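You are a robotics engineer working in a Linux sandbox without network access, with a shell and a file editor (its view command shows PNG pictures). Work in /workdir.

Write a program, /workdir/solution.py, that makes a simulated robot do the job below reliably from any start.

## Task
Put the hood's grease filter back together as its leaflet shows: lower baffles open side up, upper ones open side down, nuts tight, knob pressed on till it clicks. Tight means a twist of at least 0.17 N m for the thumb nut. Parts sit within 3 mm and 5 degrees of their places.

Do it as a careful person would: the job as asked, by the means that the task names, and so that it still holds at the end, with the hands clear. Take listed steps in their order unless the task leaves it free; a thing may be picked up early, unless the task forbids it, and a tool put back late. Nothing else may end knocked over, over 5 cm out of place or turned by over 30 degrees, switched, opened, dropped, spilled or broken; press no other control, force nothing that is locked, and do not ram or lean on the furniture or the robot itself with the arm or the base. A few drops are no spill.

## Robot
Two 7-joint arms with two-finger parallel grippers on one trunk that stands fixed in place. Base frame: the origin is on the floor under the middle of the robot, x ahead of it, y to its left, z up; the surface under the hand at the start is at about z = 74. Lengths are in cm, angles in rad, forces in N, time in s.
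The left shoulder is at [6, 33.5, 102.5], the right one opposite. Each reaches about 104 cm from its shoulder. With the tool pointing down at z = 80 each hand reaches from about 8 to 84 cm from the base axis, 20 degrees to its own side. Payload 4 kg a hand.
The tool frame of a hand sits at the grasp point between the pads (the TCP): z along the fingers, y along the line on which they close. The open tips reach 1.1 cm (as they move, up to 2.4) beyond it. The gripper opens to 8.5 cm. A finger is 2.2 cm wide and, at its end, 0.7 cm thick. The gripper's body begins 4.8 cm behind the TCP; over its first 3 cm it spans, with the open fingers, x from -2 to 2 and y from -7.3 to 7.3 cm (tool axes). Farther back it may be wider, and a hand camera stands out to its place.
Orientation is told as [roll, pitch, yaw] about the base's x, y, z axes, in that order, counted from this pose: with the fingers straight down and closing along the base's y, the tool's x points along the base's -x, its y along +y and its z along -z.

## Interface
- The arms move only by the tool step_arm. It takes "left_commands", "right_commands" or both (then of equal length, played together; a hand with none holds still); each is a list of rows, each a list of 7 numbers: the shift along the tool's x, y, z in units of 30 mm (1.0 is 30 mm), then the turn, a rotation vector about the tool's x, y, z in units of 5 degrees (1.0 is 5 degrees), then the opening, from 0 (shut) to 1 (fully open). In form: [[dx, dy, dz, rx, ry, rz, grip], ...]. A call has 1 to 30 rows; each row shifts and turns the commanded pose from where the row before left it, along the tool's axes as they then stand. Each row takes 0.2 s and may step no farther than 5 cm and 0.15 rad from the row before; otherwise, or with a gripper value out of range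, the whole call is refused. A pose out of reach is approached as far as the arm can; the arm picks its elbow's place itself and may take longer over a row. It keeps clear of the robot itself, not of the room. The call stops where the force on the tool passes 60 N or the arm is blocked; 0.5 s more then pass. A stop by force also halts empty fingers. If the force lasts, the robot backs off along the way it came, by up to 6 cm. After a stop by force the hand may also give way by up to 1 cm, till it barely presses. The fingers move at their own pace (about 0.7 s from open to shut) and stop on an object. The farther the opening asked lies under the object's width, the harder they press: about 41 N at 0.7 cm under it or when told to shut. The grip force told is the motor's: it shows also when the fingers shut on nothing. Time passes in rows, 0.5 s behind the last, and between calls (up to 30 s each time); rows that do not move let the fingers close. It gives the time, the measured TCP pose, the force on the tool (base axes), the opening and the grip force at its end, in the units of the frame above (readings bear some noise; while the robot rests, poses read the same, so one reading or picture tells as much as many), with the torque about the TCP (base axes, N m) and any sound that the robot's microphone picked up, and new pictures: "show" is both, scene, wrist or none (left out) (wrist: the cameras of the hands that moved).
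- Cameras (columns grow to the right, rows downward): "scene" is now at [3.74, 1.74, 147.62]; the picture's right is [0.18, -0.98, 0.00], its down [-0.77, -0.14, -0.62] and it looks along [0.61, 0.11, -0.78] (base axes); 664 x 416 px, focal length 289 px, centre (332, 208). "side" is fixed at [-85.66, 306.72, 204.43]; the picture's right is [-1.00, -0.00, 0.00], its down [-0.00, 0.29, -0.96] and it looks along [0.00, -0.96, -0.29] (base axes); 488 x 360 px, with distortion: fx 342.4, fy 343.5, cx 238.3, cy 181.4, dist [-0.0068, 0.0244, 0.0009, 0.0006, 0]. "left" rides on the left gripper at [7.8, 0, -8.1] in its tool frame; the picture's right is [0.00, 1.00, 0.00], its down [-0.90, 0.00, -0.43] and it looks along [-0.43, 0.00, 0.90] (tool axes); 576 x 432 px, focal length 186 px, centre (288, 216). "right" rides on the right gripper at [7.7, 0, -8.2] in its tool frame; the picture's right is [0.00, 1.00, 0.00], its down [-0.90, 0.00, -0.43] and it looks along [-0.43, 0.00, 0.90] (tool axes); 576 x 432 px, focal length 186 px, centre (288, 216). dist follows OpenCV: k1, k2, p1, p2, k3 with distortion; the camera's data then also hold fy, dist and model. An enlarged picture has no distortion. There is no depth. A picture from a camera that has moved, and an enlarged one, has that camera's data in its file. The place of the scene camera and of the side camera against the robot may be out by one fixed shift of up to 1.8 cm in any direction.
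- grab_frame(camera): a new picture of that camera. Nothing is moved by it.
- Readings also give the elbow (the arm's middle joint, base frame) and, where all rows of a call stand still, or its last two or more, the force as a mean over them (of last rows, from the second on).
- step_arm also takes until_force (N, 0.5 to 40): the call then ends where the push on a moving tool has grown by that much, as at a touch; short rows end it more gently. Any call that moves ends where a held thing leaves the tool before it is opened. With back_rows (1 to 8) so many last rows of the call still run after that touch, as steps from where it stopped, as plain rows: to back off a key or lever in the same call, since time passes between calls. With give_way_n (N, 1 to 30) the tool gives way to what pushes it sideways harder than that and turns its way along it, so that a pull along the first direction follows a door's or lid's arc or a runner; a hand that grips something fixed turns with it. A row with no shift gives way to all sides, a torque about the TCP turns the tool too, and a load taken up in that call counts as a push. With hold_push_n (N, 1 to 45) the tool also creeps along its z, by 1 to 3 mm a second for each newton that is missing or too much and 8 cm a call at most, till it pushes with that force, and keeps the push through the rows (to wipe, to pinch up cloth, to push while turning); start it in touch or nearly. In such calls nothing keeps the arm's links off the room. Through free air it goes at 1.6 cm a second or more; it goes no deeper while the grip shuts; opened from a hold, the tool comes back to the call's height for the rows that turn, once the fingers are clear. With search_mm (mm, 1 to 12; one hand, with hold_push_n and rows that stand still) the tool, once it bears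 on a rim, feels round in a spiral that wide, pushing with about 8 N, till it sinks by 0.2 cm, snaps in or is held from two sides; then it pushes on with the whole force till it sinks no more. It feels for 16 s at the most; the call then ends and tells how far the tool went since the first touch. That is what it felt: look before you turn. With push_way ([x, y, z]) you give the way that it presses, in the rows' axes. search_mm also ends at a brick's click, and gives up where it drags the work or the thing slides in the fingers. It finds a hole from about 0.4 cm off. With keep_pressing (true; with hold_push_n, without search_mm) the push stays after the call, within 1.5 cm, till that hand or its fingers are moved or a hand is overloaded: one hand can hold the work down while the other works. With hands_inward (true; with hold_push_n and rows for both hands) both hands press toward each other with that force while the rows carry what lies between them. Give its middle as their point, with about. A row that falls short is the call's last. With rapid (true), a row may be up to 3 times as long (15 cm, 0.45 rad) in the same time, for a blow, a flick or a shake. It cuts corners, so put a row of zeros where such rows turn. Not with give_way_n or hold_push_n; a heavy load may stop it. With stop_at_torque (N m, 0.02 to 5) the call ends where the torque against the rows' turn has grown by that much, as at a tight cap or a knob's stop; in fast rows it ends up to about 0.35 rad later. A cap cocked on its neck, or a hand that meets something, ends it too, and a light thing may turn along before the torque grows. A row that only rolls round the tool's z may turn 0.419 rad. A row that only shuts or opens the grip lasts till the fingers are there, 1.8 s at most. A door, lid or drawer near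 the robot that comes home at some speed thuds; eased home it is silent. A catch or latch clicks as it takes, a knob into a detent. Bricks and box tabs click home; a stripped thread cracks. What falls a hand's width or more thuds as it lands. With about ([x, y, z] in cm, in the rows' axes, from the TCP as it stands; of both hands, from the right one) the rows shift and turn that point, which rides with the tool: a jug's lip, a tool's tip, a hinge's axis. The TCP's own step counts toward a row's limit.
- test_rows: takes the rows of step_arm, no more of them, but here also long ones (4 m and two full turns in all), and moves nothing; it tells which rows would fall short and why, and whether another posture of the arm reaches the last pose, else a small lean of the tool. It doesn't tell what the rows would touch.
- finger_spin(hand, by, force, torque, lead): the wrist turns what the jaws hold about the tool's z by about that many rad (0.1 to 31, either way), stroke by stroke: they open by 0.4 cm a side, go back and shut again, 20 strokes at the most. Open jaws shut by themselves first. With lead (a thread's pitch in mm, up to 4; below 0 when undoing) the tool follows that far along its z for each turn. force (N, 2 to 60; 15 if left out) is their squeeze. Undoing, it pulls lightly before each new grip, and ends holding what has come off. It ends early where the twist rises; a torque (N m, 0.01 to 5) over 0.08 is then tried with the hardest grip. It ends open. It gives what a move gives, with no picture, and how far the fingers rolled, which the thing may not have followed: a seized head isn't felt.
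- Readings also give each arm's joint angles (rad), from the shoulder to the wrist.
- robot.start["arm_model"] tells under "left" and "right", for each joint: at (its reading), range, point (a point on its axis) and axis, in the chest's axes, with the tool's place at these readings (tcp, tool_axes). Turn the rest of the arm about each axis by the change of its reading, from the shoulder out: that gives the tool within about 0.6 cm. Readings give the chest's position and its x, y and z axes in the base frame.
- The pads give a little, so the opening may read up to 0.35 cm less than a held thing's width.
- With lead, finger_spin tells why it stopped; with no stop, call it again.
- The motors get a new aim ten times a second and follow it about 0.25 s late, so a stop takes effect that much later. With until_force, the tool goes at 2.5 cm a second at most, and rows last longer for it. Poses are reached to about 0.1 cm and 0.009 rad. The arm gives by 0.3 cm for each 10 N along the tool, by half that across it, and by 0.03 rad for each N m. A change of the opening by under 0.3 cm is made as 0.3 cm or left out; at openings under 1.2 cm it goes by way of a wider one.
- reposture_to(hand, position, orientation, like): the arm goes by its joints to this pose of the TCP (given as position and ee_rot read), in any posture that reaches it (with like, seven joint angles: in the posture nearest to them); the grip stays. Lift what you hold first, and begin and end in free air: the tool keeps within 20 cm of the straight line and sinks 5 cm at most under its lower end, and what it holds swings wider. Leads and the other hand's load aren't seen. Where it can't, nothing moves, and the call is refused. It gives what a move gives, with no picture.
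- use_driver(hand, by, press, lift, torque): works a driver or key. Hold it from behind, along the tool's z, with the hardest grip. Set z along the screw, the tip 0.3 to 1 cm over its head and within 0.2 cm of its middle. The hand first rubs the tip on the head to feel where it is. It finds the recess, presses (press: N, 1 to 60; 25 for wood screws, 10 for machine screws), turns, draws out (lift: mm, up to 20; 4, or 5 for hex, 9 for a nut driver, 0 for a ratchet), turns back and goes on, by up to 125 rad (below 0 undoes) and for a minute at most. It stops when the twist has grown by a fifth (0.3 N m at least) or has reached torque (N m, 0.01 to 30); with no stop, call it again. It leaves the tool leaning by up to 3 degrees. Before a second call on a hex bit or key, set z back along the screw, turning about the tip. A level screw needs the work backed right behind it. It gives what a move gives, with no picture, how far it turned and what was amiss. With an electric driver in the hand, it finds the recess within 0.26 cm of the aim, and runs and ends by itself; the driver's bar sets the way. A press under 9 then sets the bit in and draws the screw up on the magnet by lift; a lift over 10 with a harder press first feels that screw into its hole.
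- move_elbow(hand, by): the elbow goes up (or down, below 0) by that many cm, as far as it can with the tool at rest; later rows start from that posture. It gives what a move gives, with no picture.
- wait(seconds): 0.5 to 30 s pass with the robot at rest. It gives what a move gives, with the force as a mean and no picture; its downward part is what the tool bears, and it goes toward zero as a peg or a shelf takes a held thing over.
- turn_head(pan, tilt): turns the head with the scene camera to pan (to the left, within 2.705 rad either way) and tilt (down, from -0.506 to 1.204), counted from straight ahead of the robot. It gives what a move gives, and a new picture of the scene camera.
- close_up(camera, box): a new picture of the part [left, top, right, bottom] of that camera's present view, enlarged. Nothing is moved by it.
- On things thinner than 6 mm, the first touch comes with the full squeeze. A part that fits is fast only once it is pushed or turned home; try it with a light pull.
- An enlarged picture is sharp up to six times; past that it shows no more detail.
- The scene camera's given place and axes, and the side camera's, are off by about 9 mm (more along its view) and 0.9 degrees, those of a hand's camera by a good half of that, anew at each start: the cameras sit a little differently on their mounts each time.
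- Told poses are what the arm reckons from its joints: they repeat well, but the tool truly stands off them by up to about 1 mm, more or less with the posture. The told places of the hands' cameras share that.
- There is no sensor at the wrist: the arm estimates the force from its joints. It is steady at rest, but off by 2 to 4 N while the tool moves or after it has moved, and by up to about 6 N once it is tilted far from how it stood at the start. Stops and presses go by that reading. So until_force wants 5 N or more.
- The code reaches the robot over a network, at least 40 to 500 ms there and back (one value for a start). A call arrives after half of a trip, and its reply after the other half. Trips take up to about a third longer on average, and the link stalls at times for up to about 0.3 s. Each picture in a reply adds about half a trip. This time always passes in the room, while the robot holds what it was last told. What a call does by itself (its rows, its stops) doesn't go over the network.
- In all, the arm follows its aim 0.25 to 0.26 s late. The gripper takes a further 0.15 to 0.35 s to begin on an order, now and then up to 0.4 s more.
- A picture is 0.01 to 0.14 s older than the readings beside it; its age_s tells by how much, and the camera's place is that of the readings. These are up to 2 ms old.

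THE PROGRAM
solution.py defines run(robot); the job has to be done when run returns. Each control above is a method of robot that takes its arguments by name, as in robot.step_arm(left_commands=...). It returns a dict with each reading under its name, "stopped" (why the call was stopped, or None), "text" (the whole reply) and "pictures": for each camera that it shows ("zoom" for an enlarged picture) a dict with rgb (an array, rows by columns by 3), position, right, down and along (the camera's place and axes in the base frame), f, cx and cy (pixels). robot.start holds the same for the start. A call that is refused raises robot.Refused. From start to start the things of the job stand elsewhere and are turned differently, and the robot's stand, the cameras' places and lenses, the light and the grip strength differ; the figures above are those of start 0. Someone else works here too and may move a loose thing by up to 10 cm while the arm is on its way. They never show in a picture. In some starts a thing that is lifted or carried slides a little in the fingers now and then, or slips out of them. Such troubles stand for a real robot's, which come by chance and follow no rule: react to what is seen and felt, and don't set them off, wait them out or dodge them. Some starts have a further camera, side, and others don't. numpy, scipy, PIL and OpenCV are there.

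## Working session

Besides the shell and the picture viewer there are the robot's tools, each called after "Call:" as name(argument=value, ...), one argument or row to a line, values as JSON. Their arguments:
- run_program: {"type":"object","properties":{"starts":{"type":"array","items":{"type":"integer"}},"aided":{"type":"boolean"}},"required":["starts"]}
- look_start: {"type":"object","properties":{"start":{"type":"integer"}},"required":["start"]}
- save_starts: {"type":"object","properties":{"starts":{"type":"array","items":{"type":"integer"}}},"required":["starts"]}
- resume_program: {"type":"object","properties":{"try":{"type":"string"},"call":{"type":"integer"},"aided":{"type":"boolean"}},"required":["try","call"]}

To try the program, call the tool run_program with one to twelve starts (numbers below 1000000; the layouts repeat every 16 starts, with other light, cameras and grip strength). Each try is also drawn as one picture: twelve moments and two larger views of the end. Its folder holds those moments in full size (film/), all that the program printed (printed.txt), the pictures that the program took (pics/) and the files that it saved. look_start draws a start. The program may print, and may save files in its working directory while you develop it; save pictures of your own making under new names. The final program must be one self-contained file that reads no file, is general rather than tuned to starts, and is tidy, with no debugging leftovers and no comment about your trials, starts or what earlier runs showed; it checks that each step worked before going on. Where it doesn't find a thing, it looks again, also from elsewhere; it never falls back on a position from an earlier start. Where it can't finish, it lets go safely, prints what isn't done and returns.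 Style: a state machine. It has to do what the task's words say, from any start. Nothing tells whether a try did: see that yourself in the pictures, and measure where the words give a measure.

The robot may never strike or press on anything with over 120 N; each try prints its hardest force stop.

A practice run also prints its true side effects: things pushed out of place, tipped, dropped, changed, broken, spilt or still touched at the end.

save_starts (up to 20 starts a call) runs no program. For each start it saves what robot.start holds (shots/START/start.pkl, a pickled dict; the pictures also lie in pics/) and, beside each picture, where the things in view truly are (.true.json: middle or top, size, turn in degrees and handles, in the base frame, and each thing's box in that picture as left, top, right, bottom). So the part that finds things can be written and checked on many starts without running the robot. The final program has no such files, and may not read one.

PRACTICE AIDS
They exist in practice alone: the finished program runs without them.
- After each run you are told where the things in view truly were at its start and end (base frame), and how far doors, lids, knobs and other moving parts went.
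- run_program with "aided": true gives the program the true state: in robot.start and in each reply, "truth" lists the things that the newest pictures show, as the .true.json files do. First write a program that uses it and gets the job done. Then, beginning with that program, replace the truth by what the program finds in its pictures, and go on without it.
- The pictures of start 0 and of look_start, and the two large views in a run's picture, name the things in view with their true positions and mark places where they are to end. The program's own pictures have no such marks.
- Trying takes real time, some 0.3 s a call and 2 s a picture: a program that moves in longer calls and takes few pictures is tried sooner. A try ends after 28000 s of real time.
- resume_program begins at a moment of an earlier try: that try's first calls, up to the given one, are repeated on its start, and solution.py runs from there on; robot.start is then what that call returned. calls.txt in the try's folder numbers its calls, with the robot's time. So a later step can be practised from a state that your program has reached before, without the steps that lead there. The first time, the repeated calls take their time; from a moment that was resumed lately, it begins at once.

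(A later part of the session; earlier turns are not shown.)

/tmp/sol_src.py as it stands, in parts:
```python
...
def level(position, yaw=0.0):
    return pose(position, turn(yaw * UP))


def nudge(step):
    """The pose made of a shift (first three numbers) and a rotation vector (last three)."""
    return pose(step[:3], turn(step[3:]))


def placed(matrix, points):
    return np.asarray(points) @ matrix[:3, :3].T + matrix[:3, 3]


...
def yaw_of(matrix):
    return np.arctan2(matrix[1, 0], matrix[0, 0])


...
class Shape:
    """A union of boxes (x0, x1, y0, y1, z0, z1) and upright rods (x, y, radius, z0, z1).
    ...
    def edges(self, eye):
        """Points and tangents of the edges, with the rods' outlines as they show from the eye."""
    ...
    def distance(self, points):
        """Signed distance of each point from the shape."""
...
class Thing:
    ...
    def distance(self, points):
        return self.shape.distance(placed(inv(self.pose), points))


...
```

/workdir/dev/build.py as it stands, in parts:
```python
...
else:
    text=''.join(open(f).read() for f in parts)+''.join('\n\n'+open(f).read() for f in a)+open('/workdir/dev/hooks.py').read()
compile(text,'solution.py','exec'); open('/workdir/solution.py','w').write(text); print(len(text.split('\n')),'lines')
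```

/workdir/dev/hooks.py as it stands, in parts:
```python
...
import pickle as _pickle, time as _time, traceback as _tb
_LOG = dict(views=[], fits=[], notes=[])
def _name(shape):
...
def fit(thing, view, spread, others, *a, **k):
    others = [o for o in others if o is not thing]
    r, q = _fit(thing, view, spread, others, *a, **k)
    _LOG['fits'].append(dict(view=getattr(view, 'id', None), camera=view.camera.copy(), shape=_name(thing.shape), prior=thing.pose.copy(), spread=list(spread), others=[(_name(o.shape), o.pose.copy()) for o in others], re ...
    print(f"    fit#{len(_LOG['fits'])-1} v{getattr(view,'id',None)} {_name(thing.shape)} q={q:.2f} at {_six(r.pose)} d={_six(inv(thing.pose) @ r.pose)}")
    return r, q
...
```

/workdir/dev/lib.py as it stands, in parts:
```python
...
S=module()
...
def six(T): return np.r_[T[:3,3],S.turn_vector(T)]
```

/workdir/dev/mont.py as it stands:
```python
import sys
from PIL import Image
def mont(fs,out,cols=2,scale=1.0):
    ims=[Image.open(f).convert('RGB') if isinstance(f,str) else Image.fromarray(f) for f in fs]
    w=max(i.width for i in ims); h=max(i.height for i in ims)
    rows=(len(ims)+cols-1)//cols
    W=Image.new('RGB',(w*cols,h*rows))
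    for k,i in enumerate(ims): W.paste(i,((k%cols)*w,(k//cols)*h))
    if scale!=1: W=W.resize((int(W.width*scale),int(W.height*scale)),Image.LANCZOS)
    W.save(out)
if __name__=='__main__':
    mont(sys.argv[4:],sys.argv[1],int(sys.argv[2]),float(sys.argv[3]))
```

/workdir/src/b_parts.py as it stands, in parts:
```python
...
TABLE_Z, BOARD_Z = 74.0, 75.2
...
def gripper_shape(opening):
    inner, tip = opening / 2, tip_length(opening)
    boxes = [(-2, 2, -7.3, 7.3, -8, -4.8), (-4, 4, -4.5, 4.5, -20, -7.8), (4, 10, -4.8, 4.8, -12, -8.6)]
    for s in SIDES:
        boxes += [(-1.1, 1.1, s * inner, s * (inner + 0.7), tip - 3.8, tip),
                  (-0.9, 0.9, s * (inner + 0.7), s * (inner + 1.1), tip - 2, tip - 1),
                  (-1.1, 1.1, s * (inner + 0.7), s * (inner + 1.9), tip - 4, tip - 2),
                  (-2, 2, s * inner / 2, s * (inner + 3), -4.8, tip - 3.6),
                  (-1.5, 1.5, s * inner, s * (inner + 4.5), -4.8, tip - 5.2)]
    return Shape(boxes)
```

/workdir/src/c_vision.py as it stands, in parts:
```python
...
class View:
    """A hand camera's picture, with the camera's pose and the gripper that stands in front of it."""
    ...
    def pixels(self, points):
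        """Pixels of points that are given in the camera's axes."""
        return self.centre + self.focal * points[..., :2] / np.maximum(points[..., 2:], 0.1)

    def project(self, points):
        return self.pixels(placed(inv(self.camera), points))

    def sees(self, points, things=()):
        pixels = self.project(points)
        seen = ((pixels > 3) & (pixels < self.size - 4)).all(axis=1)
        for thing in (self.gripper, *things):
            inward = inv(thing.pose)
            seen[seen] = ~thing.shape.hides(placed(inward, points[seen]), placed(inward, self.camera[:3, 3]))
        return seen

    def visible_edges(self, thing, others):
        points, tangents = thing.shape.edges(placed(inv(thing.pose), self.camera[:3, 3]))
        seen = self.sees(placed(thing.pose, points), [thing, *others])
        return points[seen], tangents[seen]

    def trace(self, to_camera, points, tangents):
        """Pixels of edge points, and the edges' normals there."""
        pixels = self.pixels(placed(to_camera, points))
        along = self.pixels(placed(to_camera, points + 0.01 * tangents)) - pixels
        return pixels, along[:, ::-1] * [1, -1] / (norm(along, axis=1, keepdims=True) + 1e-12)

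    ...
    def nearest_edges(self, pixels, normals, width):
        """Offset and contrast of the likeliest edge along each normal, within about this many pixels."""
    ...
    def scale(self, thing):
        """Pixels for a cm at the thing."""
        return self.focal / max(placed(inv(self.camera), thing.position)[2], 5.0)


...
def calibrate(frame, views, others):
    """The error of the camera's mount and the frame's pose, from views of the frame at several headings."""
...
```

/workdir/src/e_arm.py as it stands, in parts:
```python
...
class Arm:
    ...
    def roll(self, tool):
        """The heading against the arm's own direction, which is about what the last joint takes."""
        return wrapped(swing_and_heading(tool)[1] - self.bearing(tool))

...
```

```bash
cd /workdir && python3 - <<'E'
import re
p='src/b_parts.py'; s=open(p).read()
s=s.replace(", (4, 10, -4.8, 4.8, -12, -8.6)]","]"); open(p,'w').write(s)
p='dev/hooks.py'; s=open(p).read()
s=s.replace("_LOG = dict(","_OUT = open('trace.txt', 'w'); _print = print\ndef print(*a, **k):\n    _print(*a, file=_OUT, flush=True)\n    if a and str(a[0]).startswith(('CRASH', 'real', 'Done', 'Not done', 'Trouble')): _print(*[str(x)[:160] if not str(a[0]).startswith('CRASH') else x for x in a])\n_LOG = dict(")
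open(p,'w').write(s)
E
cat >> dev/lib.py <<'E'
def load(run):
    d=glob.glob(f'/workdir/runs/{run}')[0]; L=pickle.load(open(d+'/log.pkl','rb')); vs=[]
    for i,e in enumerate(L['views']):
        T=e['told']; v=S.View(dict(rgb=cv2.imdecode(e['png'],1),position=T[:3,3],right=T[:3,0],down=T[:3,1],along=T[:3,2],f=e['f'],cx=e['c'][0],cy=e['c'][1]),e['fix'],S.Thing(S.gripper_shape(e['width']),e['tool'])); v.e=e; v.id=i; vs.append(v)
    return vs,L['fits']
def thing(name,T): return S.Thing(getattr(S,name),T) if hasattr(S,name) else None
E
cat > dev/t2.py <<'E'
from lib import *
out={}
for s in (0,2,4,6,7,8,10,11):
    vs,fs=load(f'010_start{s}')
    F,q=S.fit(S.Thing(S.FRAME,S.level((72,1,75.2))),vs[0],(4,4,0,0,0,.06),[])
    print(s,six(F.pose),round(q,2))
    for h,ii in (('l',range(1,5)),('r',range(8,12))):
        V=[vs[i] for i in ii]
        for v in V: v.camera=v.told
        m,P,ok=S.calibrate(F,V,[]); F.pose=P; out[s,h]=(m,P)
        r=[]
        for v in V:
            v.camera=v.told@m; f,q=S.fit(F,v,(.2,.2,.07,.003,.003,.01),[]); r.append(six(S.inv(P)@f.pose)[:3])
        print('   ',h,six(m),six(P),ok,np.round(np.array(r).ravel(),2))
pickle.dump(out,open('dev/cal010.pkl','wb'))
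E
python3 dev/t2.py
```

```text
0 [70.79   1.277 75.2    0.     0.    -0.011] 0.79
    l [-0.249  0.804  0.332  0.013  0.003 -0.008] [70.494  1.495 75.195 -0.001 -0.002 -0.001] True [-0.    0.    0.   -0.01 -0.   -0.03  0.    0.01  0.01  0.01 -0.01  0.  ]
    r [ 0.533  0.098  0.765 -0.005 -0.005  0.001] [70.467  1.586 75.189  0.    -0.001 -0.001] True [-0.01 -0.   -0.   -0.    0.   -0.01 -0.    0.01  0.    0.02 -0.    0.01]
2 [70.101  6.813 75.2    0.     0.     0.008] 0.82
    l [ 0.188 -0.155 -0.275  0.006 -0.002  0.004] [70.528  6.612 75.191  0.001 -0.002  0.004] True [-0.01  0.   -0.    0.02  0.01  0.02  0.01 -0.   -0.02 -0.   -0.    0.  ]
    r [ 0.584 -0.17  -0.605  0.002  0.009 -0.   ] [70.63   6.403 75.188  0.    -0.003 -0.003] True [-0.01  0.01  0.02  0.02  0.    0.03  0.    0.   -0.03  0.   -0.03 -0.02]
4 [70.624  6.302 75.2    0.     0.     0.001] 0.77
    l [ 0.187 -0.003  0.447 -0.003 -0.011 -0.001] [70.444  6.539 75.208 -0.001 -0.001 -0.002] True [-0.01  0.04  0.    0.01  0.    0.    0.   -0.01 -0.01 -0.   -0.03  0.01]
    r [ 0.19   0.124  0.432 -0.004  0.007  0.003] [70.53   6.64  75.21   0.     0.001 -0.001] True [-0.   -0.01 -0.01 -0.    0.   -0.02 -0.01  0.01  0.02  0.    0.    0.01]
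6 [71.339  1.354 75.2    0.     0.     0.007] 0.87
    l [-0.034  0.468  0.545  0.003 -0.008  0.003] [70.819  1.696 75.183 -0.002 -0.002  0.003] True [-0.03  0.02  0.    0.01  0.   -0.01  0.01 -0.    0.01  0.02 -0.03 -0.01]
    r [ 0.195  0.243 -0.119 -0.001  0.003  0.005] [70.948  1.797 75.173  0.    -0.002  0.001] True [-0.02  0.01  0.    0.01  0.01  0.   -0.    0.01 -0.    0.01 -0.02 -0.  ]
7 [74.927 -3.801 75.2    0.     0.    -0.   ] 0.86
    l [-0.152 -0.581  0.154 -0.001 -0.002 -0.003] [75.463 -3.478 75.195  0.    -0.002  0.002] True [-0.03  0.03  0.    0.03 -0.01 -0.02 -0.   -0.02  0.01  0.01 -0.01  0.01]
    r [ 0.605  0.034 -0.517  0.     0.009  0.002] [75.579 -3.507 75.183  0.    -0.002 -0.004] True [-0.01  0.02 -0.01 -0.01 -0.01  0.03  0.01 -0.01  0.    0.01  0.01 -0.01]
8 [73.869 -0.329 75.2    0.     0.     0.015] 0.64
    l [ 0.28  -0.24  -0.247  0.006  0.01  -0.003] [74.443 -0.967 75.194  0.001 -0.002  0.016] True [-0.01 -0.01  0.02  0.01 -0.    0.    0.01  0.   -0.02  0.01  0.02 -0.01]
    r [-0.244  0.367 -0.306 -0.003 -0.011  0.001] [74.481 -0.93  75.196  0.    -0.003  0.015] True [ 0.01 -0.03  0.04  0.01  0.01  0.   -0.01  0.   -0.05  0.    0.    0.01]
10 [75.457  0.687 75.2    0.     0.     0.025] 0.8
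    l [ 0.292  0.256 -0.185  0.002 -0.     0.003] [75.286  0.285 75.192  0.    -0.001  0.021] True [-0.02 -0.01  0.02  0.01 -0.   -0.01  0.02 -0.   -0.01 -0.    0.01 -0.01]
    r [ 0.108  0.073 -1.266  0.002 -0.002  0.002] [75.21   0.324 75.185  0.001 -0.001  0.012] True [-0.01  0.   -0.01 -0.   -0.    0.02  0.    0.01  0.   -0.   -0.   -0.  ]
11 [70.333  1.067 75.2    0.     0.     0.006] 0.78
    l [-0.215 -0.14  -0.451 -0.    -0.01   0.002] [70.58   1.552 75.2   -0.    -0.002  0.001] True [-0.01  0.01  0.01  0.02  0.01 -0.02  0.01 -0.   -0.   -0.01 -0.01  0.01]
    r [ 0.242  0.562 -0.525  0.001 -0.005 -0.004] [70.536  1.392 75.188  0.    -0.003 -0.   ] True [-0.01  0.    0.    0.   -0.01 -0.    0.01  0.   -0.02 -0.    0.    0.01]
```

```bash
cd /workdir && cat > dev/t3.py <<'E'
from lib import *
cal=pickle.load(open('dev/cal010.pkl','rb'))
def views(s):
    vs,_=load(f'010_start{s}')
    for i,v in enumerate(vs): v.camera=v.told@cal[s,'l' if i<8 else 'r'][0]
    return vs
def mosaic(V,c=0.25):
    X,Y=np.meshgrid(np.arange(92,22,-c),np.arange(66,-60,-c),indexing='ij'); P=np.stack([X,Y,0*X+75.6],-1)
    best=np.zeros(X.shape); out=np.zeros(X.shape+(3,),np.uint8)
    for v in V:
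        uv=v.project(P).astype(np.float32); d=v.camera[:3,3]-P; w=d[...,2]/np.linalg.norm(d,axis=2)
        ok=v.sees(P[::4,::4].reshape(-1,3)).reshape(P[::4,::4].shape[:2]); ok=cv2.resize(cv2.erode(ok.astype(np.uint8),np.ones((3,3))),X.shape[::-1],interpolation=cv2.INTER_NEAREST)
        w*=ok; m=w>best; best[m]=w[m]; out[m]=cv2.remap(v.rgb,uv,None,cv2.INTER_LINEAR)[m]
    return out
if __name__=='__main__':
    ims=[mosaic([views(s)[i] for i in (5,6,12,13)]) for s in (0,2,4,6,7,8,10,11)]
    mont(ims,'pics/a.png',3,1.05)
E
python3 dev/t3.py
```

```text
(no output)
```

View /workdir/pics/a.png

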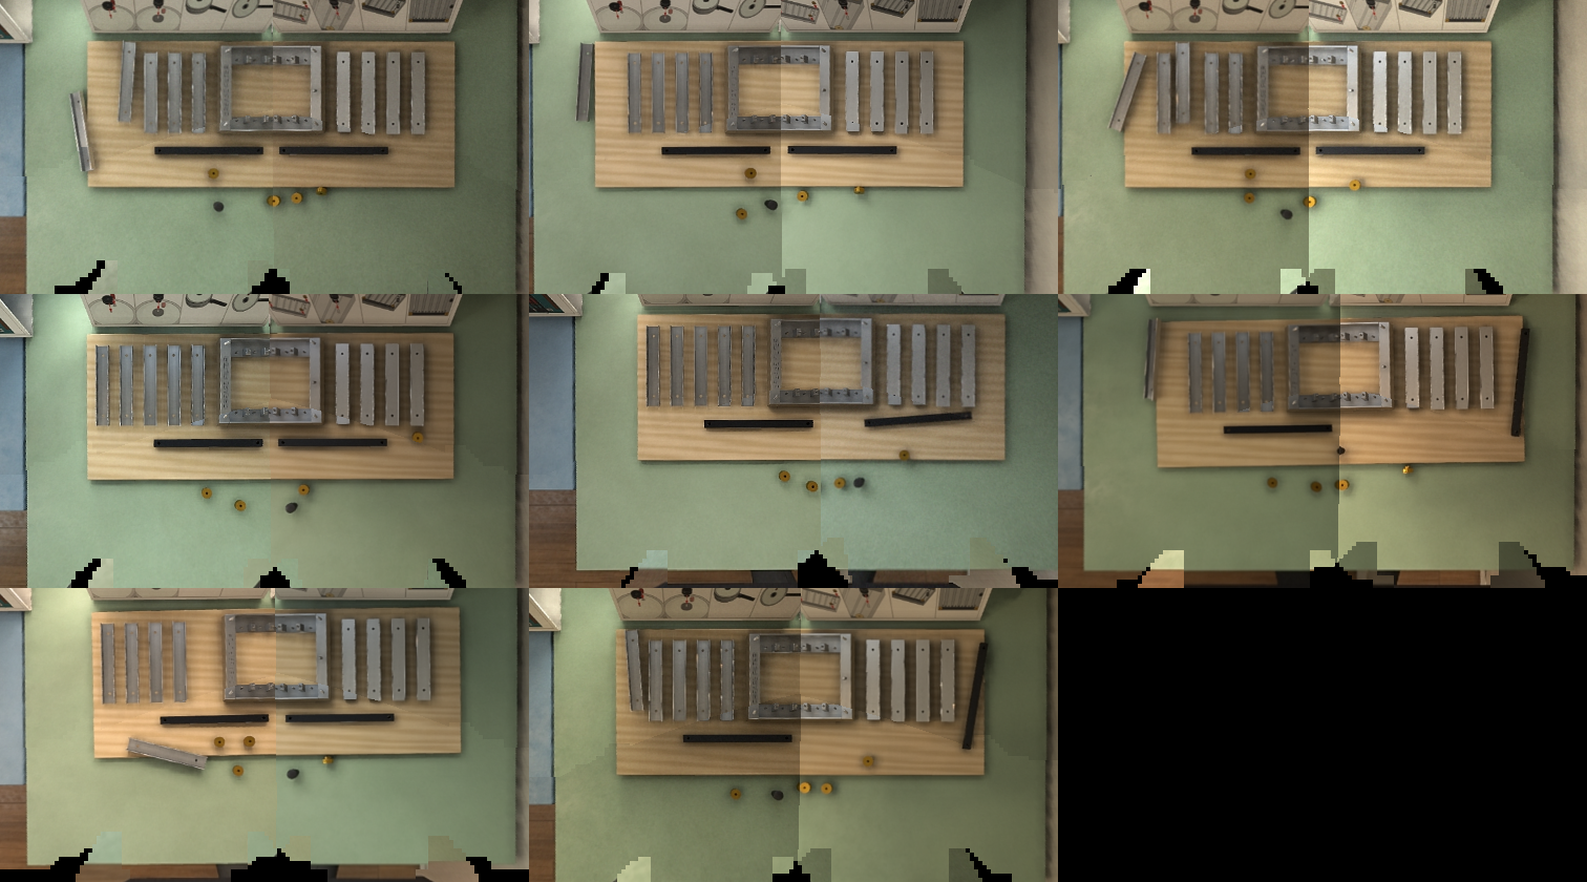

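```bash
cd /workdir && cat > dev/t4.py <<'E'
from t3 import *
import json
def truth(s):
    seen={}
    for f in sorted(glob.glob(f'shots/{s}/pics/*.true.json')):
        for t in json.load(open(f))['things']: seen[(t['name'],tuple(t['centre']))]=t
    return list(seen.values())
if __name__=='__main__':
  ims=[]
  for s in (0,4,7,8,10,11):
    V=views(s)
    for i in (5,13):
        v=V[i]; im=cv2.GaussianBlur(v.rgb.astype(np.float32),(0,0),0.7)+4; L=np.log(im); C=np.stack([L[...,0]-L[...,1],L[...,2]-L[...,1],L.mean(2)],-1)
        def at(P):
            P=np.array(P,float).reshape(-1,3); P=P[v.sees(P)]; uv=np.rint(v.project(P)).astype(int); return C[uv[:,1],uv[:,0]]
        F=cal[s,'l'][1][:3,3]
        g=np.mgrid[-22:10,-40:40,0:1].reshape(3,-1).T+F; wood=np.median(at(g),0)
        g=np.mgrid[-36:-25,-40:40,0:1].reshape(3,-1).T+F; gr=np.median(at(g),0)
        st=[];br=[];bl=[]
        for t in truth(s):
            c=np.array(t['centre']); y=np.radians(t['yaw'])
            if t['name']=='baffle': st.append(at(c+np.outer(np.arange(-6,7),[-np.sin(y),np.cos(y),0])))
            if t['name']=='clamp bar': bl.append(at(c+np.outer(np.arange(-6,7),[np.cos(y),np.sin(y),0])))
            if t['name']=='thumb nut': br.append(at(c+[[.7,0,.7],[-.7,0,.7],[0,.7,.7],[0,-.7,.7]]))
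        f=lambda a:(np.round(np.percentile(np.concatenate(a)-wood,[10,90],axis=0).T.ravel(),2) if len(np.concatenate(a)) else None)
        print(s,i,'wood',np.round(wood,2),'green',np.round(gr-wood,2),'steel',f(st),'brass',f(br),'black',f(bl))
        D=C-wood; ims.append(np.uint8(np.clip(np.stack([128+D[...,0]*300,128+D[...,2]*100,128+D[...,1]*200],-1),0,255)))
  mont(ims[:6],'pics/a.png',3,0.9)
E
python3 dev/t4.py
```

```text
0 5 wood [ 0.12 -0.26  4.64] green [-0.24  0.05  0.28] steel [-0.14 -0.09  0.14  0.22 -0.01  0.35] brass [ 0.12  0.16 -0.78 -0.71 -0.29 -0.2 ] black [-0.15 -0.08  0.16  0.29 -1.32 -0.98]
0 13 wood [ 0.16 -0.28  4.66] green [-0.24  0.07  0.15] steel [-0.14 -0.09  0.15  0.24 -0.14  0.31] brass [ 0.06  0.15 -0.77 -0.62 -0.59  0.01] black [-0.17 -0.11  0.25  0.29 -1.18 -0.73]
4 5 wood [ 0.17 -0.31  4.59] green [-0.23  0.04  0.28] steel [-0.14 -0.07  0.13  0.26 -0.    0.3 ] brass [ 0.07  0.19 -1.02 -0.27 -0.67 -0.41] black [-0.15 -0.04  0.17  0.28 -1.35 -1.1 ]
4 13 wood [ 0.14 -0.27  5.05] green [-0.22  0.05  0.15] steel [-0.15 -0.08  0.16  0.27 -0.05  0.34] brass [-0.13  0.14 -0.77 -0.21 -0.28  0.32] black [-0.15 -0.11  0.25  0.31 -1.12 -0.61]
7 5 wood [ 0.17 -0.28  4.61] green [-0.25  0.07  0.33] steel [-0.14 -0.08  0.14  0.23 -0.09  0.06] brass [ 0.16  0.17 -0.8  -0.74 -0.3  -0.28] black [-0.15 -0.07  0.15  0.28 -1.23 -1.15]
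7 13 wood [ 0.12 -0.23  4.77] green [-0.25  0.07  0.19] steel [-0.15 -0.09  0.14  0.25 -0.3   0.12] brass [ 0.11  0.17 -0.85 -0.52 -0.67 -0.26] black [-0.17 -0.11  0.24  0.32 -1.49 -1.07]
8 5 wood [ 0.19 -0.35  4.38] green [-0.25  0.05  0.06] steel [-0.16 -0.07  0.13  0.28 -0.19  0.14] brass [ 0.08  0.17 -1.05 -0.58 -0.94 -0.49] black [-0.13 -0.09  0.21  0.28 -1.42 -1.31]
8 13 wood [ 0.22 -0.36  4.8 ] green [-0.24  0.06  0.2 ] steel [-0.17 -0.08  0.17  0.3  -0.21  0.2 ] brass [-0.11  0.15 -0.79 -0.42 -0.31  0.37] black [-0.13 -0.05  0.16  0.29 -1.6  -0.75]
10 5 wood [ 0.21 -0.33  4.8 ] green [-0.24  0.06  0.11] steel [-0.16 -0.09  0.14  0.27 -0.18  0.09] brass [ 0.14  0.15 -0.69 -0.6  -0.68 -0.55] black [-0.14 -0.07  0.13  0.29 -1.38 -1.14]
10 13 wood [ 0.14 -0.28  4.84] green [-0.24  0.07  0.15] steel [-0.17 -0.1   0.17  0.29 -0.2   0.28] brass [ 0.07  0.14 -0.79 -0.53 -0.56 -0.16] black [-0.18 -0.15  0.29  0.31 -1.33 -1.02]
11 5 wood [ 0.18 -0.34  4.44] green [-0.23  0.04  0.27] steel [-0.15 -0.07  0.11  0.27 -0.06  0.28] brass [ 0.17  0.19 -1.12 -0.82 -0.65 -0.52] black [-0.16 -0.13  0.25  0.28 -1.1  -0.98]
11 13 wood [ 0.19 -0.35  4.73] green [-0.24  0.06  0.09] steel [-0.18 -0.08  0.15  0.3  -0.07  0.36] brass [-0.01  0.14 -0.85 -0.59 -0.52  0.39] black [-0.14 -0.08  0.16  0.29 -1.51 -0.68]
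```

View /workdir/pics/a.png

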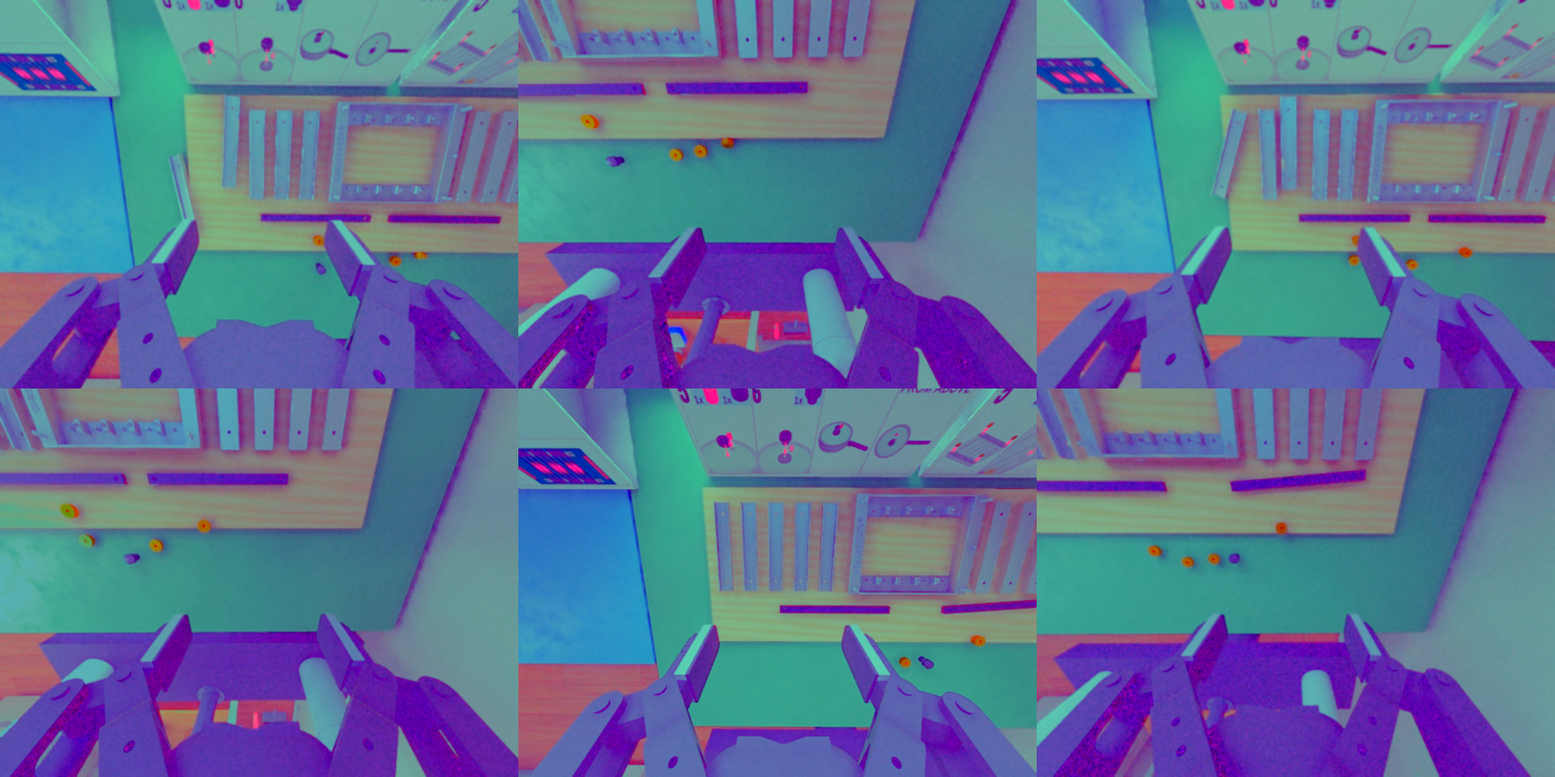

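```bash
cd /workdir && cat > src/d_survey.py <<'E'
# ------------------------------------------------------------------ finding the loose parts

def log_colour(rgb):
    """Red and blue against green, and brightness, as logarithms: a colour cast only shifts them."""
    logs = np.log(np.asarray(rgb, np.float32) + 4)
    return np.stack([logs[..., 0] - logs[..., 1], logs[..., 2] - logs[..., 1], logs.mean(axis=-1)], axis=-1)


def wood_tint(frame, view):
    """The board's colour in this camera, as it shows through the empty frame."""
    points = placed(frame.pose, [(x, y, 0) for x in np.arange(-4, 4, 0.4) for y in np.arange(-8, 8, 0.4)])
    columns, rows = np.rint(view.project(points[view.sees(points, [frame])])).astype(int).T
    return np.median(log_colour(view.rgb[rows, columns]), axis=0)[:2]


class Plan:
    """The table from above, put together from several views and sorted by material."""

    CELL, CORNER, CELLS = 0.25, np.array([20.0, -64.0]), (520, 288)
    TINTS = {"wood": (0, 0), "table": (-0.24, 0.06), "steel": (-0.11, 0.19), "brass": (0.1, -0.6)}

    def __init__(self, tinted_views):
        rows, columns = np.indices(self.CELLS)
        self.ground = self.place(np.stack([columns, rows], axis=-1))
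        colour, steepest = np.zeros((*self.CELLS, 3), np.float32), np.zeros(self.CELLS)
        for view, tint in tinted_views:
            coarse = self.ground[::4, ::4]
            seen = cv2.erode(np.uint8(view.sees(coarse.reshape(-1, 3))).reshape(coarse.shape[:2]), None)
            sight = view.camera[:3, 3] - self.ground
            steep = sight[..., 2] / norm(sight, axis=2) * np.kron(seen, np.ones((4, 4)))
            flat = cv2.remap(view.rgb, np.float32(view.project(self.ground)), None, cv2.INTER_LINEAR)
            here = log_colour(cv2.GaussianBlur(flat, (0, 0), 0.7)) - [*tint, 0]
            here[..., 2] -= np.median(here[steep > 0.7][:, 2])
            colour[steep > steepest] = here[steep > steepest]
            steepest = np.maximum(steep, steepest)
        nearest = norm(colour[..., None, :2] - np.array(list(self.TINTS.values())), axis=3).argmin(axis=2)
        self.masks = {name: (nearest == k) & (steepest > 0) for k, name in enumerate(self.TINTS)}
        self.masks["black"] = (colour[..., 2] < -0.7) & (colour[..., 1] > 0.05)
        self.masks["steel"] &= ~self.masks["black"]

    def place(self, cells):
        flat = self.CORNER + self.CELL * np.asarray(cells)
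        return np.concatenate([flat, np.full_like(flat[..., :1], BOARD_Z + 0.5)], axis=-1)

    def largest_patch(self, name):
        mask = cv2.morphologyEx(np.uint8(self.masks[name]), cv2.MORPH_OPEN, np.ones((5, 5)))
        _, labels, stats, _ = cv2.connectedComponentsWithStats(cv2.dilate(mask, np.ones((17, 17))))
        return cv2.findNonZero(np.uint8((labels == 1 + stats[1:, cv2.CC_STAT_AREA].argmax()) & (mask > 0)))

    def board(self):
        """The board that the frame lies on."""
        centre, size, degrees = cv2.minAreaRect(self.largest_patch("wood"))
        quarters = int(round(degrees / 90))
        x, y = np.roll(size, quarters) * self.CELL / 2
        shape = Shape(boxes=[(-x, x, -y, y, TABLE_Z - BOARD_Z, 0)])
        return Thing(shape, level((*self.place(centre)[:2], BOARD_Z), np.radians(degrees - 90 * quarters)))

    def table(self, board):
        """Outline of the free top, up to the leaflets that stand behind the board."""
        corners = self.place(self.largest_patch("table")[:, 0])
        corners = np.concatenate([corners, board.points()])
        behind = placed(inv(board.pose), corners)[:, 0] > board.shape.boxes[0, 0, 1] + 2.5
        return cv2.convexHull(np.float32(corners[~behind, :2]))

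    def keep_within(self, outline):
        inside = np.zeros(self.CELLS, np.uint8)
        cv2.fillConvexPoly(inside, np.int32((outline - self.CORNER) / self.CELL), 1)
        inside = cv2.erode(inside, np.ones((7, 7))) > 0
        self.masks = {name: mask & inside for name, mask in self.masks.items()}

    def erase(self, material, where, length, width):
        local = abs(placed(inv(where), self.ground))
        self.masks[material] &= (local[..., 0] > length / 2) | (local[..., 1] > width / 2)

    def find(self, material, length, width, least):
        """Poses of the patches of this material and size, best first. Each is erased once it is found."""
        reach = np.arange(-length / 2 - 1.5, length / 2 + 1.6, self.CELL)
        x, y = np.meshgrid(reach - reach.mean(), reach - reach.mean())
        yaws = np.radians(np.arange(0, 180, 4)) if length > width else [0.0]
        kernels = []
        for yaw in yaws:
            beyond = np.maximum(abs(x * np.cos(yaw) + y * np.sin(yaw)) - length / 2,
                                abs(y * np.cos(yaw) - x * np.sin(yaw)) - width / 2)
            inside, border = beyond <= 0, (beyond > 0.3) & (beyond < 1.0)
            kernels.append(inside / inside.sum() - 0.6 * border / border.sum())
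        found = []
        while True:
            mask = np.float32(self.masks[material])
            scores = np.stack([cv2.filter2D(mask, -1, k, borderType=cv2.BORDER_CONSTANT) for k in kernels])
            k, row, column = np.unravel_index(scores.argmax(), scores.shape)
            if scores[k, row, column] < least:
                return found
            found.append(level(self.place((column, row)), yaws[k]))
            self.erase(material, found[-1], length + 1.5, width + 1.2)


E
cat > dev/t5.py <<'E'
from t4 import *
import time
ims=[]
for s in (0,2,4,6,7,8,10,11):
    V=views(s); F=S.Thing(S.FRAME,cal[s,'l'][1]); t=time.time()
    tl,tr=S.wood_tint(F,V[1]),S.wood_tint(F,V[8])
    P=S.Plan([(V[5],tl),(V[6],tl),(V[12],tr),(V[13],tr)])
    B=P.board(); T=P.table(B); P.keep_within(T)
    im=np.zeros(P.CELLS+(3,),np.uint8)
    for k,c in dict(wood=(150,110,60),table=(60,120,60),steel=(200,200,255),brass=(255,200,0),black=(255,0,0)).items(): im[P.masks[k]]=c
    ims.append(np.ascontiguousarray(im.transpose(1,0,2)[::-1,::-1]))
    P.erase('steel',F.pose,21.5,27.5);P.erase('black',F.pose,21.5,27.5)
    r=dict(baffle=P.find('steel',19,2.8,.4),bar=P.find('black',25.6,1.8,.5),nut=P.find('brass',2.2,2.2,.3),knob=P.find('black',2.1,2.1,.3))
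    print(s,'board',six(B.pose)[[0,1,5]],B.shape.boxes[0,:2,1]*2,{k:len(v) for k,v in r.items()},round(time.time()-t,1),'knob',[k[:2,3] for k in r['knob']])
    tr_=truth(s); out=[]
    for p in r['baffle']:
        t=min((t for t in tr_ if t['name']=='baffle'),key=lambda t:np.linalg.norm(np.array(t['centre'])-p[:3,3]))
        v=min([V[i] for i in (5,6,12,13)],key=lambda v:np.linalg.norm(v.camera[:2,3]-p[:2,3]))
        z=75.2 if B.distance(p[None,:3,3])[0]<0.51 else 74
        q=[S.fit(S.Thing(sh,S.level((*p[:2,3],z),S.yaw_of(p))),v,(.5,.4,0,0,0,.03),[F])[1] for sh in (S.LOWER,S.UPPER)]
        out.append(f"{t['tilt']}:{np.linalg.norm(np.array(t['centre'][:2])-p[:2,3]):.1f}({q[0]:.2f},{q[1]:.2f})")
    print('    ',*out)
mont(ims,'pics/a.png',3,1)
E
python3 dev/t5.py
```

```text
0 board [64.875  1.875  0.   ] [34.75 88.25] {'baffle': 9, 'bar': 2, 'nut': 4, 'knob': 4} 4.4 knob [array([42.75, 14.  ]), array([83.  , 12.75]), array([83.  ,  9.25]), array([83. ,  6.5])]
     17:0.2(0.86,0.70) 0:0.2(0.94,0.83) 180:0.1(0.76,0.92) 180:0.1(0.69,0.97) 180:0.1(0.76,0.94) 0:0.2(0.79,0.79) 180:0.4(0.64,0.83) 0:0.1(0.92,0.84) 0:0.1(0.82,0.84)
2 board [66.75   6.625  0.   ] [38.5  88.25] {'baffle': 13, 'bar': 2, 'nut': 4, 'knob': 3} 6.5 knob [array([43.25,  8.5 ]), array([ 86.5, -33.5]), array([ 86.5 , -30.75])]
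     180:0.3(0.83,0.95) 0:0.0(0.98,0.85) 180:0.1(0.75,0.97) 0:0.1(0.97,0.89) 0:0.2(0.95,0.88) 180:0.3(0.76,0.98) 0:0.0(0.98,0.90) 0:0.5(0.93,0.72) 180:0.2(0.66,0.84) 180:16.1(0.50,0.54) 0:17.3(0.44,0.52) 0:15.9(0.44,0.49) 180:18.4(0.59,0.57)
4 board [64.75   6.625  0.   ] [35.   87.75] {'baffle': 9, 'bar': 2, 'nut': 4, 'knob': 2} 5.6 knob [array([41.  , 11.75]), array([75.25, 38.  ])]
     0:0.2(0.94,0.83) 0:0.2(0.91,0.83) 180:0.1(0.79,0.93) 0:0.2(0.79,0.74) 180:0.1(0.73,0.94) 0:0.1(0.74,0.80) 0:0.1(0.84,0.82) 180:0.4(0.70,0.98) 180:0.4(0.66,0.88)
6 board [66.879  1.624  0.004] [38.127 87.382] {'baffle': 13, 'bar': 2, 'nut': 4, 'knob': 5} 6.6 knob [array([83.25,  7.5 ]), array([83.25, 12.  ]), array([83.25,  4.75]), array([83. , 32.5]), array([41.25, -3.75])]
     0:0.2(0.97,0.80) 0:0.0(0.95,0.86) 0:0.3(0.98,0.91) 180:0.1(0.75,0.94) 0:0.2(0.96,0.75) 180:0.4(0.67,0.94) 0:0.3(0.99,0.89) 0:17.6(0.40,0.41) 180:0.2(0.76,0.94) 180:0.5(0.66,0.90) 0:15.7(0.45,0.49) 180:15.6(0.47,0.44) 180:17.1(0.49,0.46)
7 board [71.75  -3.625  0.   ] [38.5  87.25] {'baffle': 13, 'bar': 2, 'nut': 4, 'knob': 6} 6.0 knob [array([ 47.  , -12.75]), array([88.5 ,  5.75]), array([88.  ,  8.75]), array([88.5,  3. ]), array([88.5 ,  0.25]), array([88.  , 17.75])]
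     0:0.3(0.95,0.84) 0:0.2(0.99,0.87) 0:0.1(0.96,0.91) 0:0.2(0.97,0.90) 180:0.1(0.71,0.96) 0:0.4(1.00,0.82) 0:15.5(0.47,0.48) 180:0.1(0.79,0.94) 0:16.0(0.49,0.58) 180:15.6(0.50,0.44) 180:0.4(0.67,0.89) 180:0.3(0.63,0.94) 180:16.0(0.52,0.49)
8 board [68.646 -1.02   0.019] [35.424 88.097] {'baffle': 9, 'bar': 2, 'nut': 4, 'knob': 0} 4.5 knob []
     0:0.1(0.91,0.83) 0:0.3(0.87,0.74) 180:0.1(0.80,1.00) 0:0.1(0.92,0.81) 180:0.1(0.88,0.99) 0:0.2(0.91,0.78) 180:0.1(0.73,1.00) 180:0.3(0.68,0.88) 26:0.5(0.65,0.58)
10 board [69.641  0.186  0.013] [35.235 87.752] {'baffle': 9, 'bar': 2, 'nut': 4, 'knob': 3} 4.4 knob [array([47.75, -3.75]), array([ 88.  , -37.75]), array([ 87.75, -35.  ])]
     0:0.2(0.95,0.87) 0:0.4(0.98,0.77) 0:0.3(0.93,0.78) 0:0.1(0.97,0.89) 0:0.1(0.97,0.87) 180:0.1(0.71,0.93) 180:0.2(0.82,0.97) 180:0.3(0.73,1.00) 180:0.4(0.66,0.91)
11 board [66.75   1.375  0.   ] [38.5  87.75] {'baffle': 13, 'bar': 2, 'nut': 4, 'knob': 2} 8.2 knob [array([42.75,  7.  ]), array([82.75,  7.5 ])]
     0:0.3(0.86,0.70) 180:0.1(0.80,0.98) 0:0.2(0.91,0.81) 180:0.1(0.69,0.92) 0:0.1(0.96,0.88) 0:0.1(0.94,0.87) 180:0.1(0.69,0.97) 0:0.2(0.91,0.95) 0:17.3(0.47,0.51) 0:15.8(0.46,0.51) 180:0.2(0.62,0.95) 180:16.1(0.49,0.45) 180:18.4(0.54,0.53)
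```

View /workdir/pics/a.png

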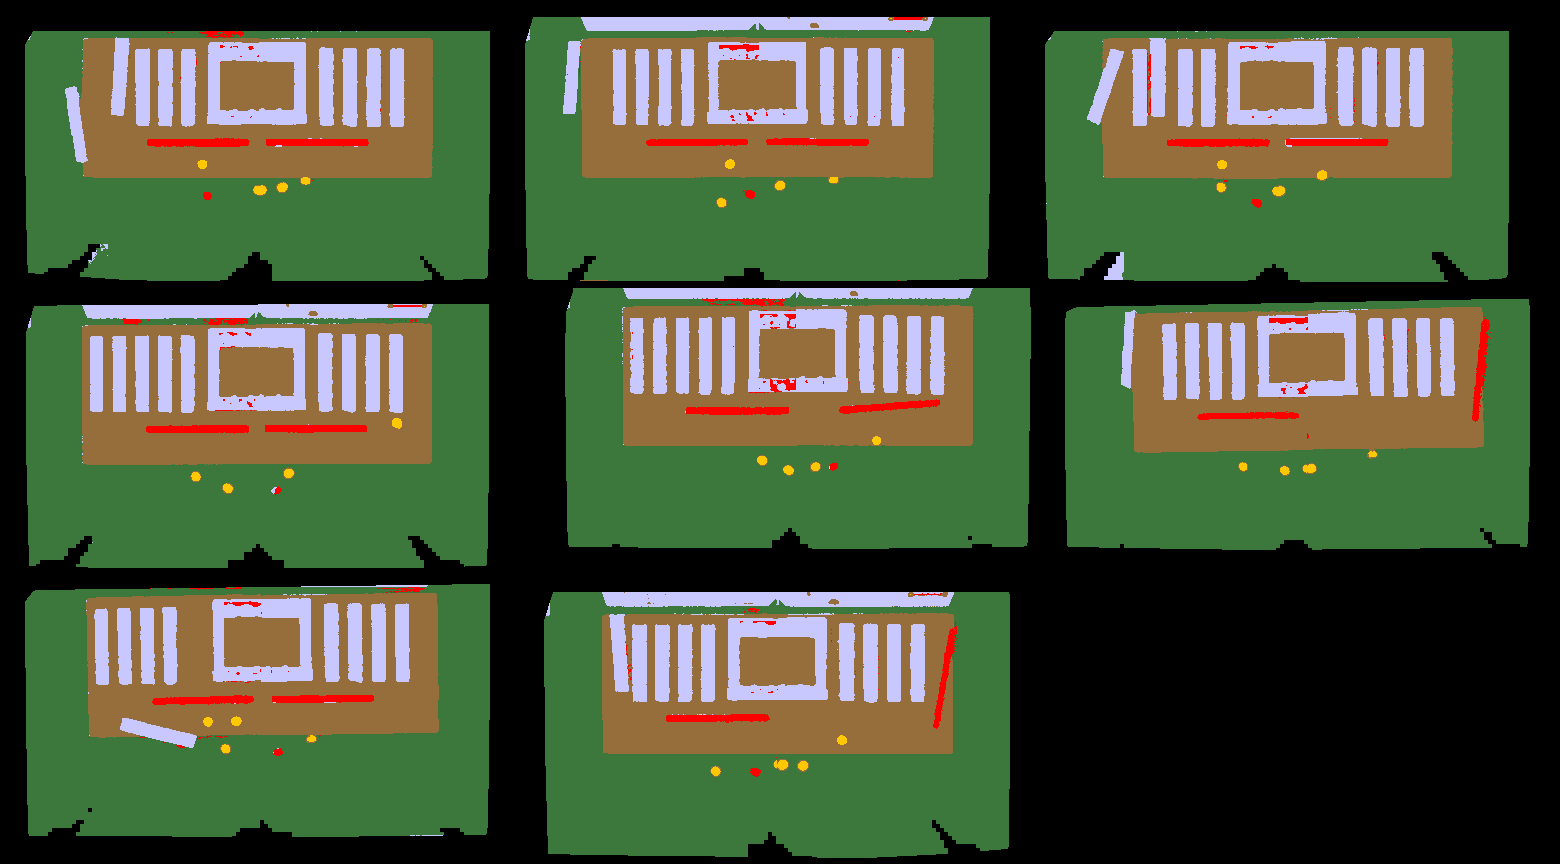

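```bash
cd /workdir && cat > dev/t6.py <<'E'
# refine frame dimensions on the calibration views of 8 starts + close views
from t3 import *
G=dict(A=10.1,B=12.8,H=2.25,Bi=10.5,Ai=9.8,L=6.2,zl=.45,zp=1.95,px=7.2,p=4.2,pw=.5,pl=.8,sx=8.85,sy=11.6,sr=.3,sz=3.9,kx=0,ky=11.6)
def shape(g):
    g=types.SimpleNamespace(**g); SI=(-1,1); U=g.p*np.array([1.5,.5,-.5,-1.5]); Lo=g.p*np.arange(-2,3)
    return S.Shape(boxes=[(-g.A,g.A,g.Bi*s,g.B*s,0,g.H) for s in SI]+[(g.Ai*s,g.A*s,-g.Bi,g.Bi,0,g.H) for s in SI]+[(g.L*s,g.Ai*s,-g.Bi,g.Bi,0,g.zl) for s in SI]
      +[((g.px-g.pl)*s,(g.px+g.pl)*s,y-g.pw,y+g.pw,g.zl,g.zp) for s in SI for y in U],
      rods=[(g.px*s,y,.25,g.zl,1.2) for s in SI for y in Lo]+[(g.px*s,y,.25,g.zp,2.65) for s in SI for y in U]+[(g.sx*s,g.sy*t,g.sr,g.H,g.sz) for s in SI for t in SI]+[(g.kx,-g.ky,.4,g.H,g.H+.8)])
def dims(shape,G,data,spread,its=4,prior=0.3):
    """data: list of (view,pose,others). Gauss-Newton on the dimensions with each view's pose free."""
    names=list(G); G=dict(G)
    from scipy.spatial import cKDTree
    for it in range(its):
        sh=shape(G); var=[shape({**G,n:G[n]+.004}) for n in names]; A=np.eye(len(names))/prior**2; b=np.zeros(len(names)); new=[]
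        for v,T,oth in data:
            t,q=S.fit(S.Thing(sh,T),v,np.array(spread)*(1 if it==0 else .5),oth); new.append((v,t.pose,oth))
            P,Tn=v.visible_edges(t,oth); C=S.inv(v.camera)@t.pose; unit=max(1,.04*v.scale(t)); eye=S.placed(S.inv(t.pose),v.camera[:3,3])
            if len(P)<10: continue
            px,n=v.trace(C,P,Tn); off,con=v.nearest_edges(px,n,1.3*unit); J=[]
            for s2 in var:
                Q,T2=s2.edges(eye); d,i=cKDTree(np.c_[Q,abs(T2)]).query(np.c_[P,abs(Tn)])
                J.append(np.where(d<.02,((v.pixels(S.placed(C,Q[i]))-px)*n).sum(1)/.004,0))
            J=np.array(J).T/unit; K=np.array([((v.pixels(S.placed(C@S.nudge(s*1e-3),P))-px)*n).sum(1)*1e3 for s in np.diag(spread)]).T/unit
            r=off/unit; w=np.clip(con/8,0,1)**2/(1+(r/.6)**2)
            KK=np.linalg.inv((K.T*w)@K+np.eye(6)); JK=(J.T*w)@K
            A+=(J.T*w)@J-JK@KK@JK.T; b+=(J.T*w)@r-JK@KK@((K.T*w)@r)
        data=new; d=np.linalg.solve(A,b); G={n:G[n]+x for n,x in zip(names,d)}
    print({n:round(float(x),3) for n,x in G.items()}); return G,data
if __name__=='__main__':
    for grp in ((0,2,4,6),(7,8,10,11)):
        data=[(views(s)[i],cal[s,'l' if i<8 else 'r'][1],[]) for s in grp for i in (1,2,3,9,10,11)]
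        dims(shape,G,data,(.1,.1,.02,.002,.002,.004),its=3)
    fix=[0.11,-0.39,0.226,0.001,-0.0075,-0.0005]; F=S.level([70.5,1.5,75.2]); a,b=old('005',fix),old('006',fix)
    data=[(v,F,[]) for v in a[1:16:2]+[a[i] for i in (16,17,19,20)]+[b[i] for i in (13,14,15,17,18,19,22)]]
    dims(shape,G,data,(.05,.05,.02,.002,.002,.002),its=4)
E
time python3 dev/t6.py
```

```text
{'A': 10.073, 'B': 12.742, 'H': 2.328, 'Bi': 10.472, 'Ai': 9.757, 'L': 6.198, 'zl': 0.549, 'zp': 2.017, 'px': 7.188, 'p': 4.197, 'pw': 0.49, 'pl': 0.792, 'sx': 8.819, 'sy': 11.599, 'sr': 0.277, 'sz': 3.978, 'kx': -0.003, 'ky': 11.587}
{'A': 10.076, 'B': 12.734, 'H': 2.335, 'Bi': 10.463, 'Ai': 9.755, 'L': 6.196, 'zl': 0.549, 'zp': 2.021, 'px': 7.188, 'p': 4.196, 'pw': 0.486, 'pl': 0.794, 'sx': 8.819, 'sy': 11.593, 'sr': 0.277, 'sz': 3.975, 'kx': -0.024, 'ky': 11.59}
{'A': 10.084, 'B': 12.751, 'H': 2.308, 'Bi': 10.491, 'Ai': 9.769, 'L': 6.23, 'zl': 0.514, 'zp': 1.979, 'px': 7.198, 'p': 4.201, 'pw': 0.485, 'pl': 0.795, 'sx': 8.816, 'sy': 11.601, 'sr': 0.288, 'sz': 3.981, 'kx': 0.001, 'ky': 11.626}
real	1m59.842s
user	1m56.228s
sys	0m3.771s
```

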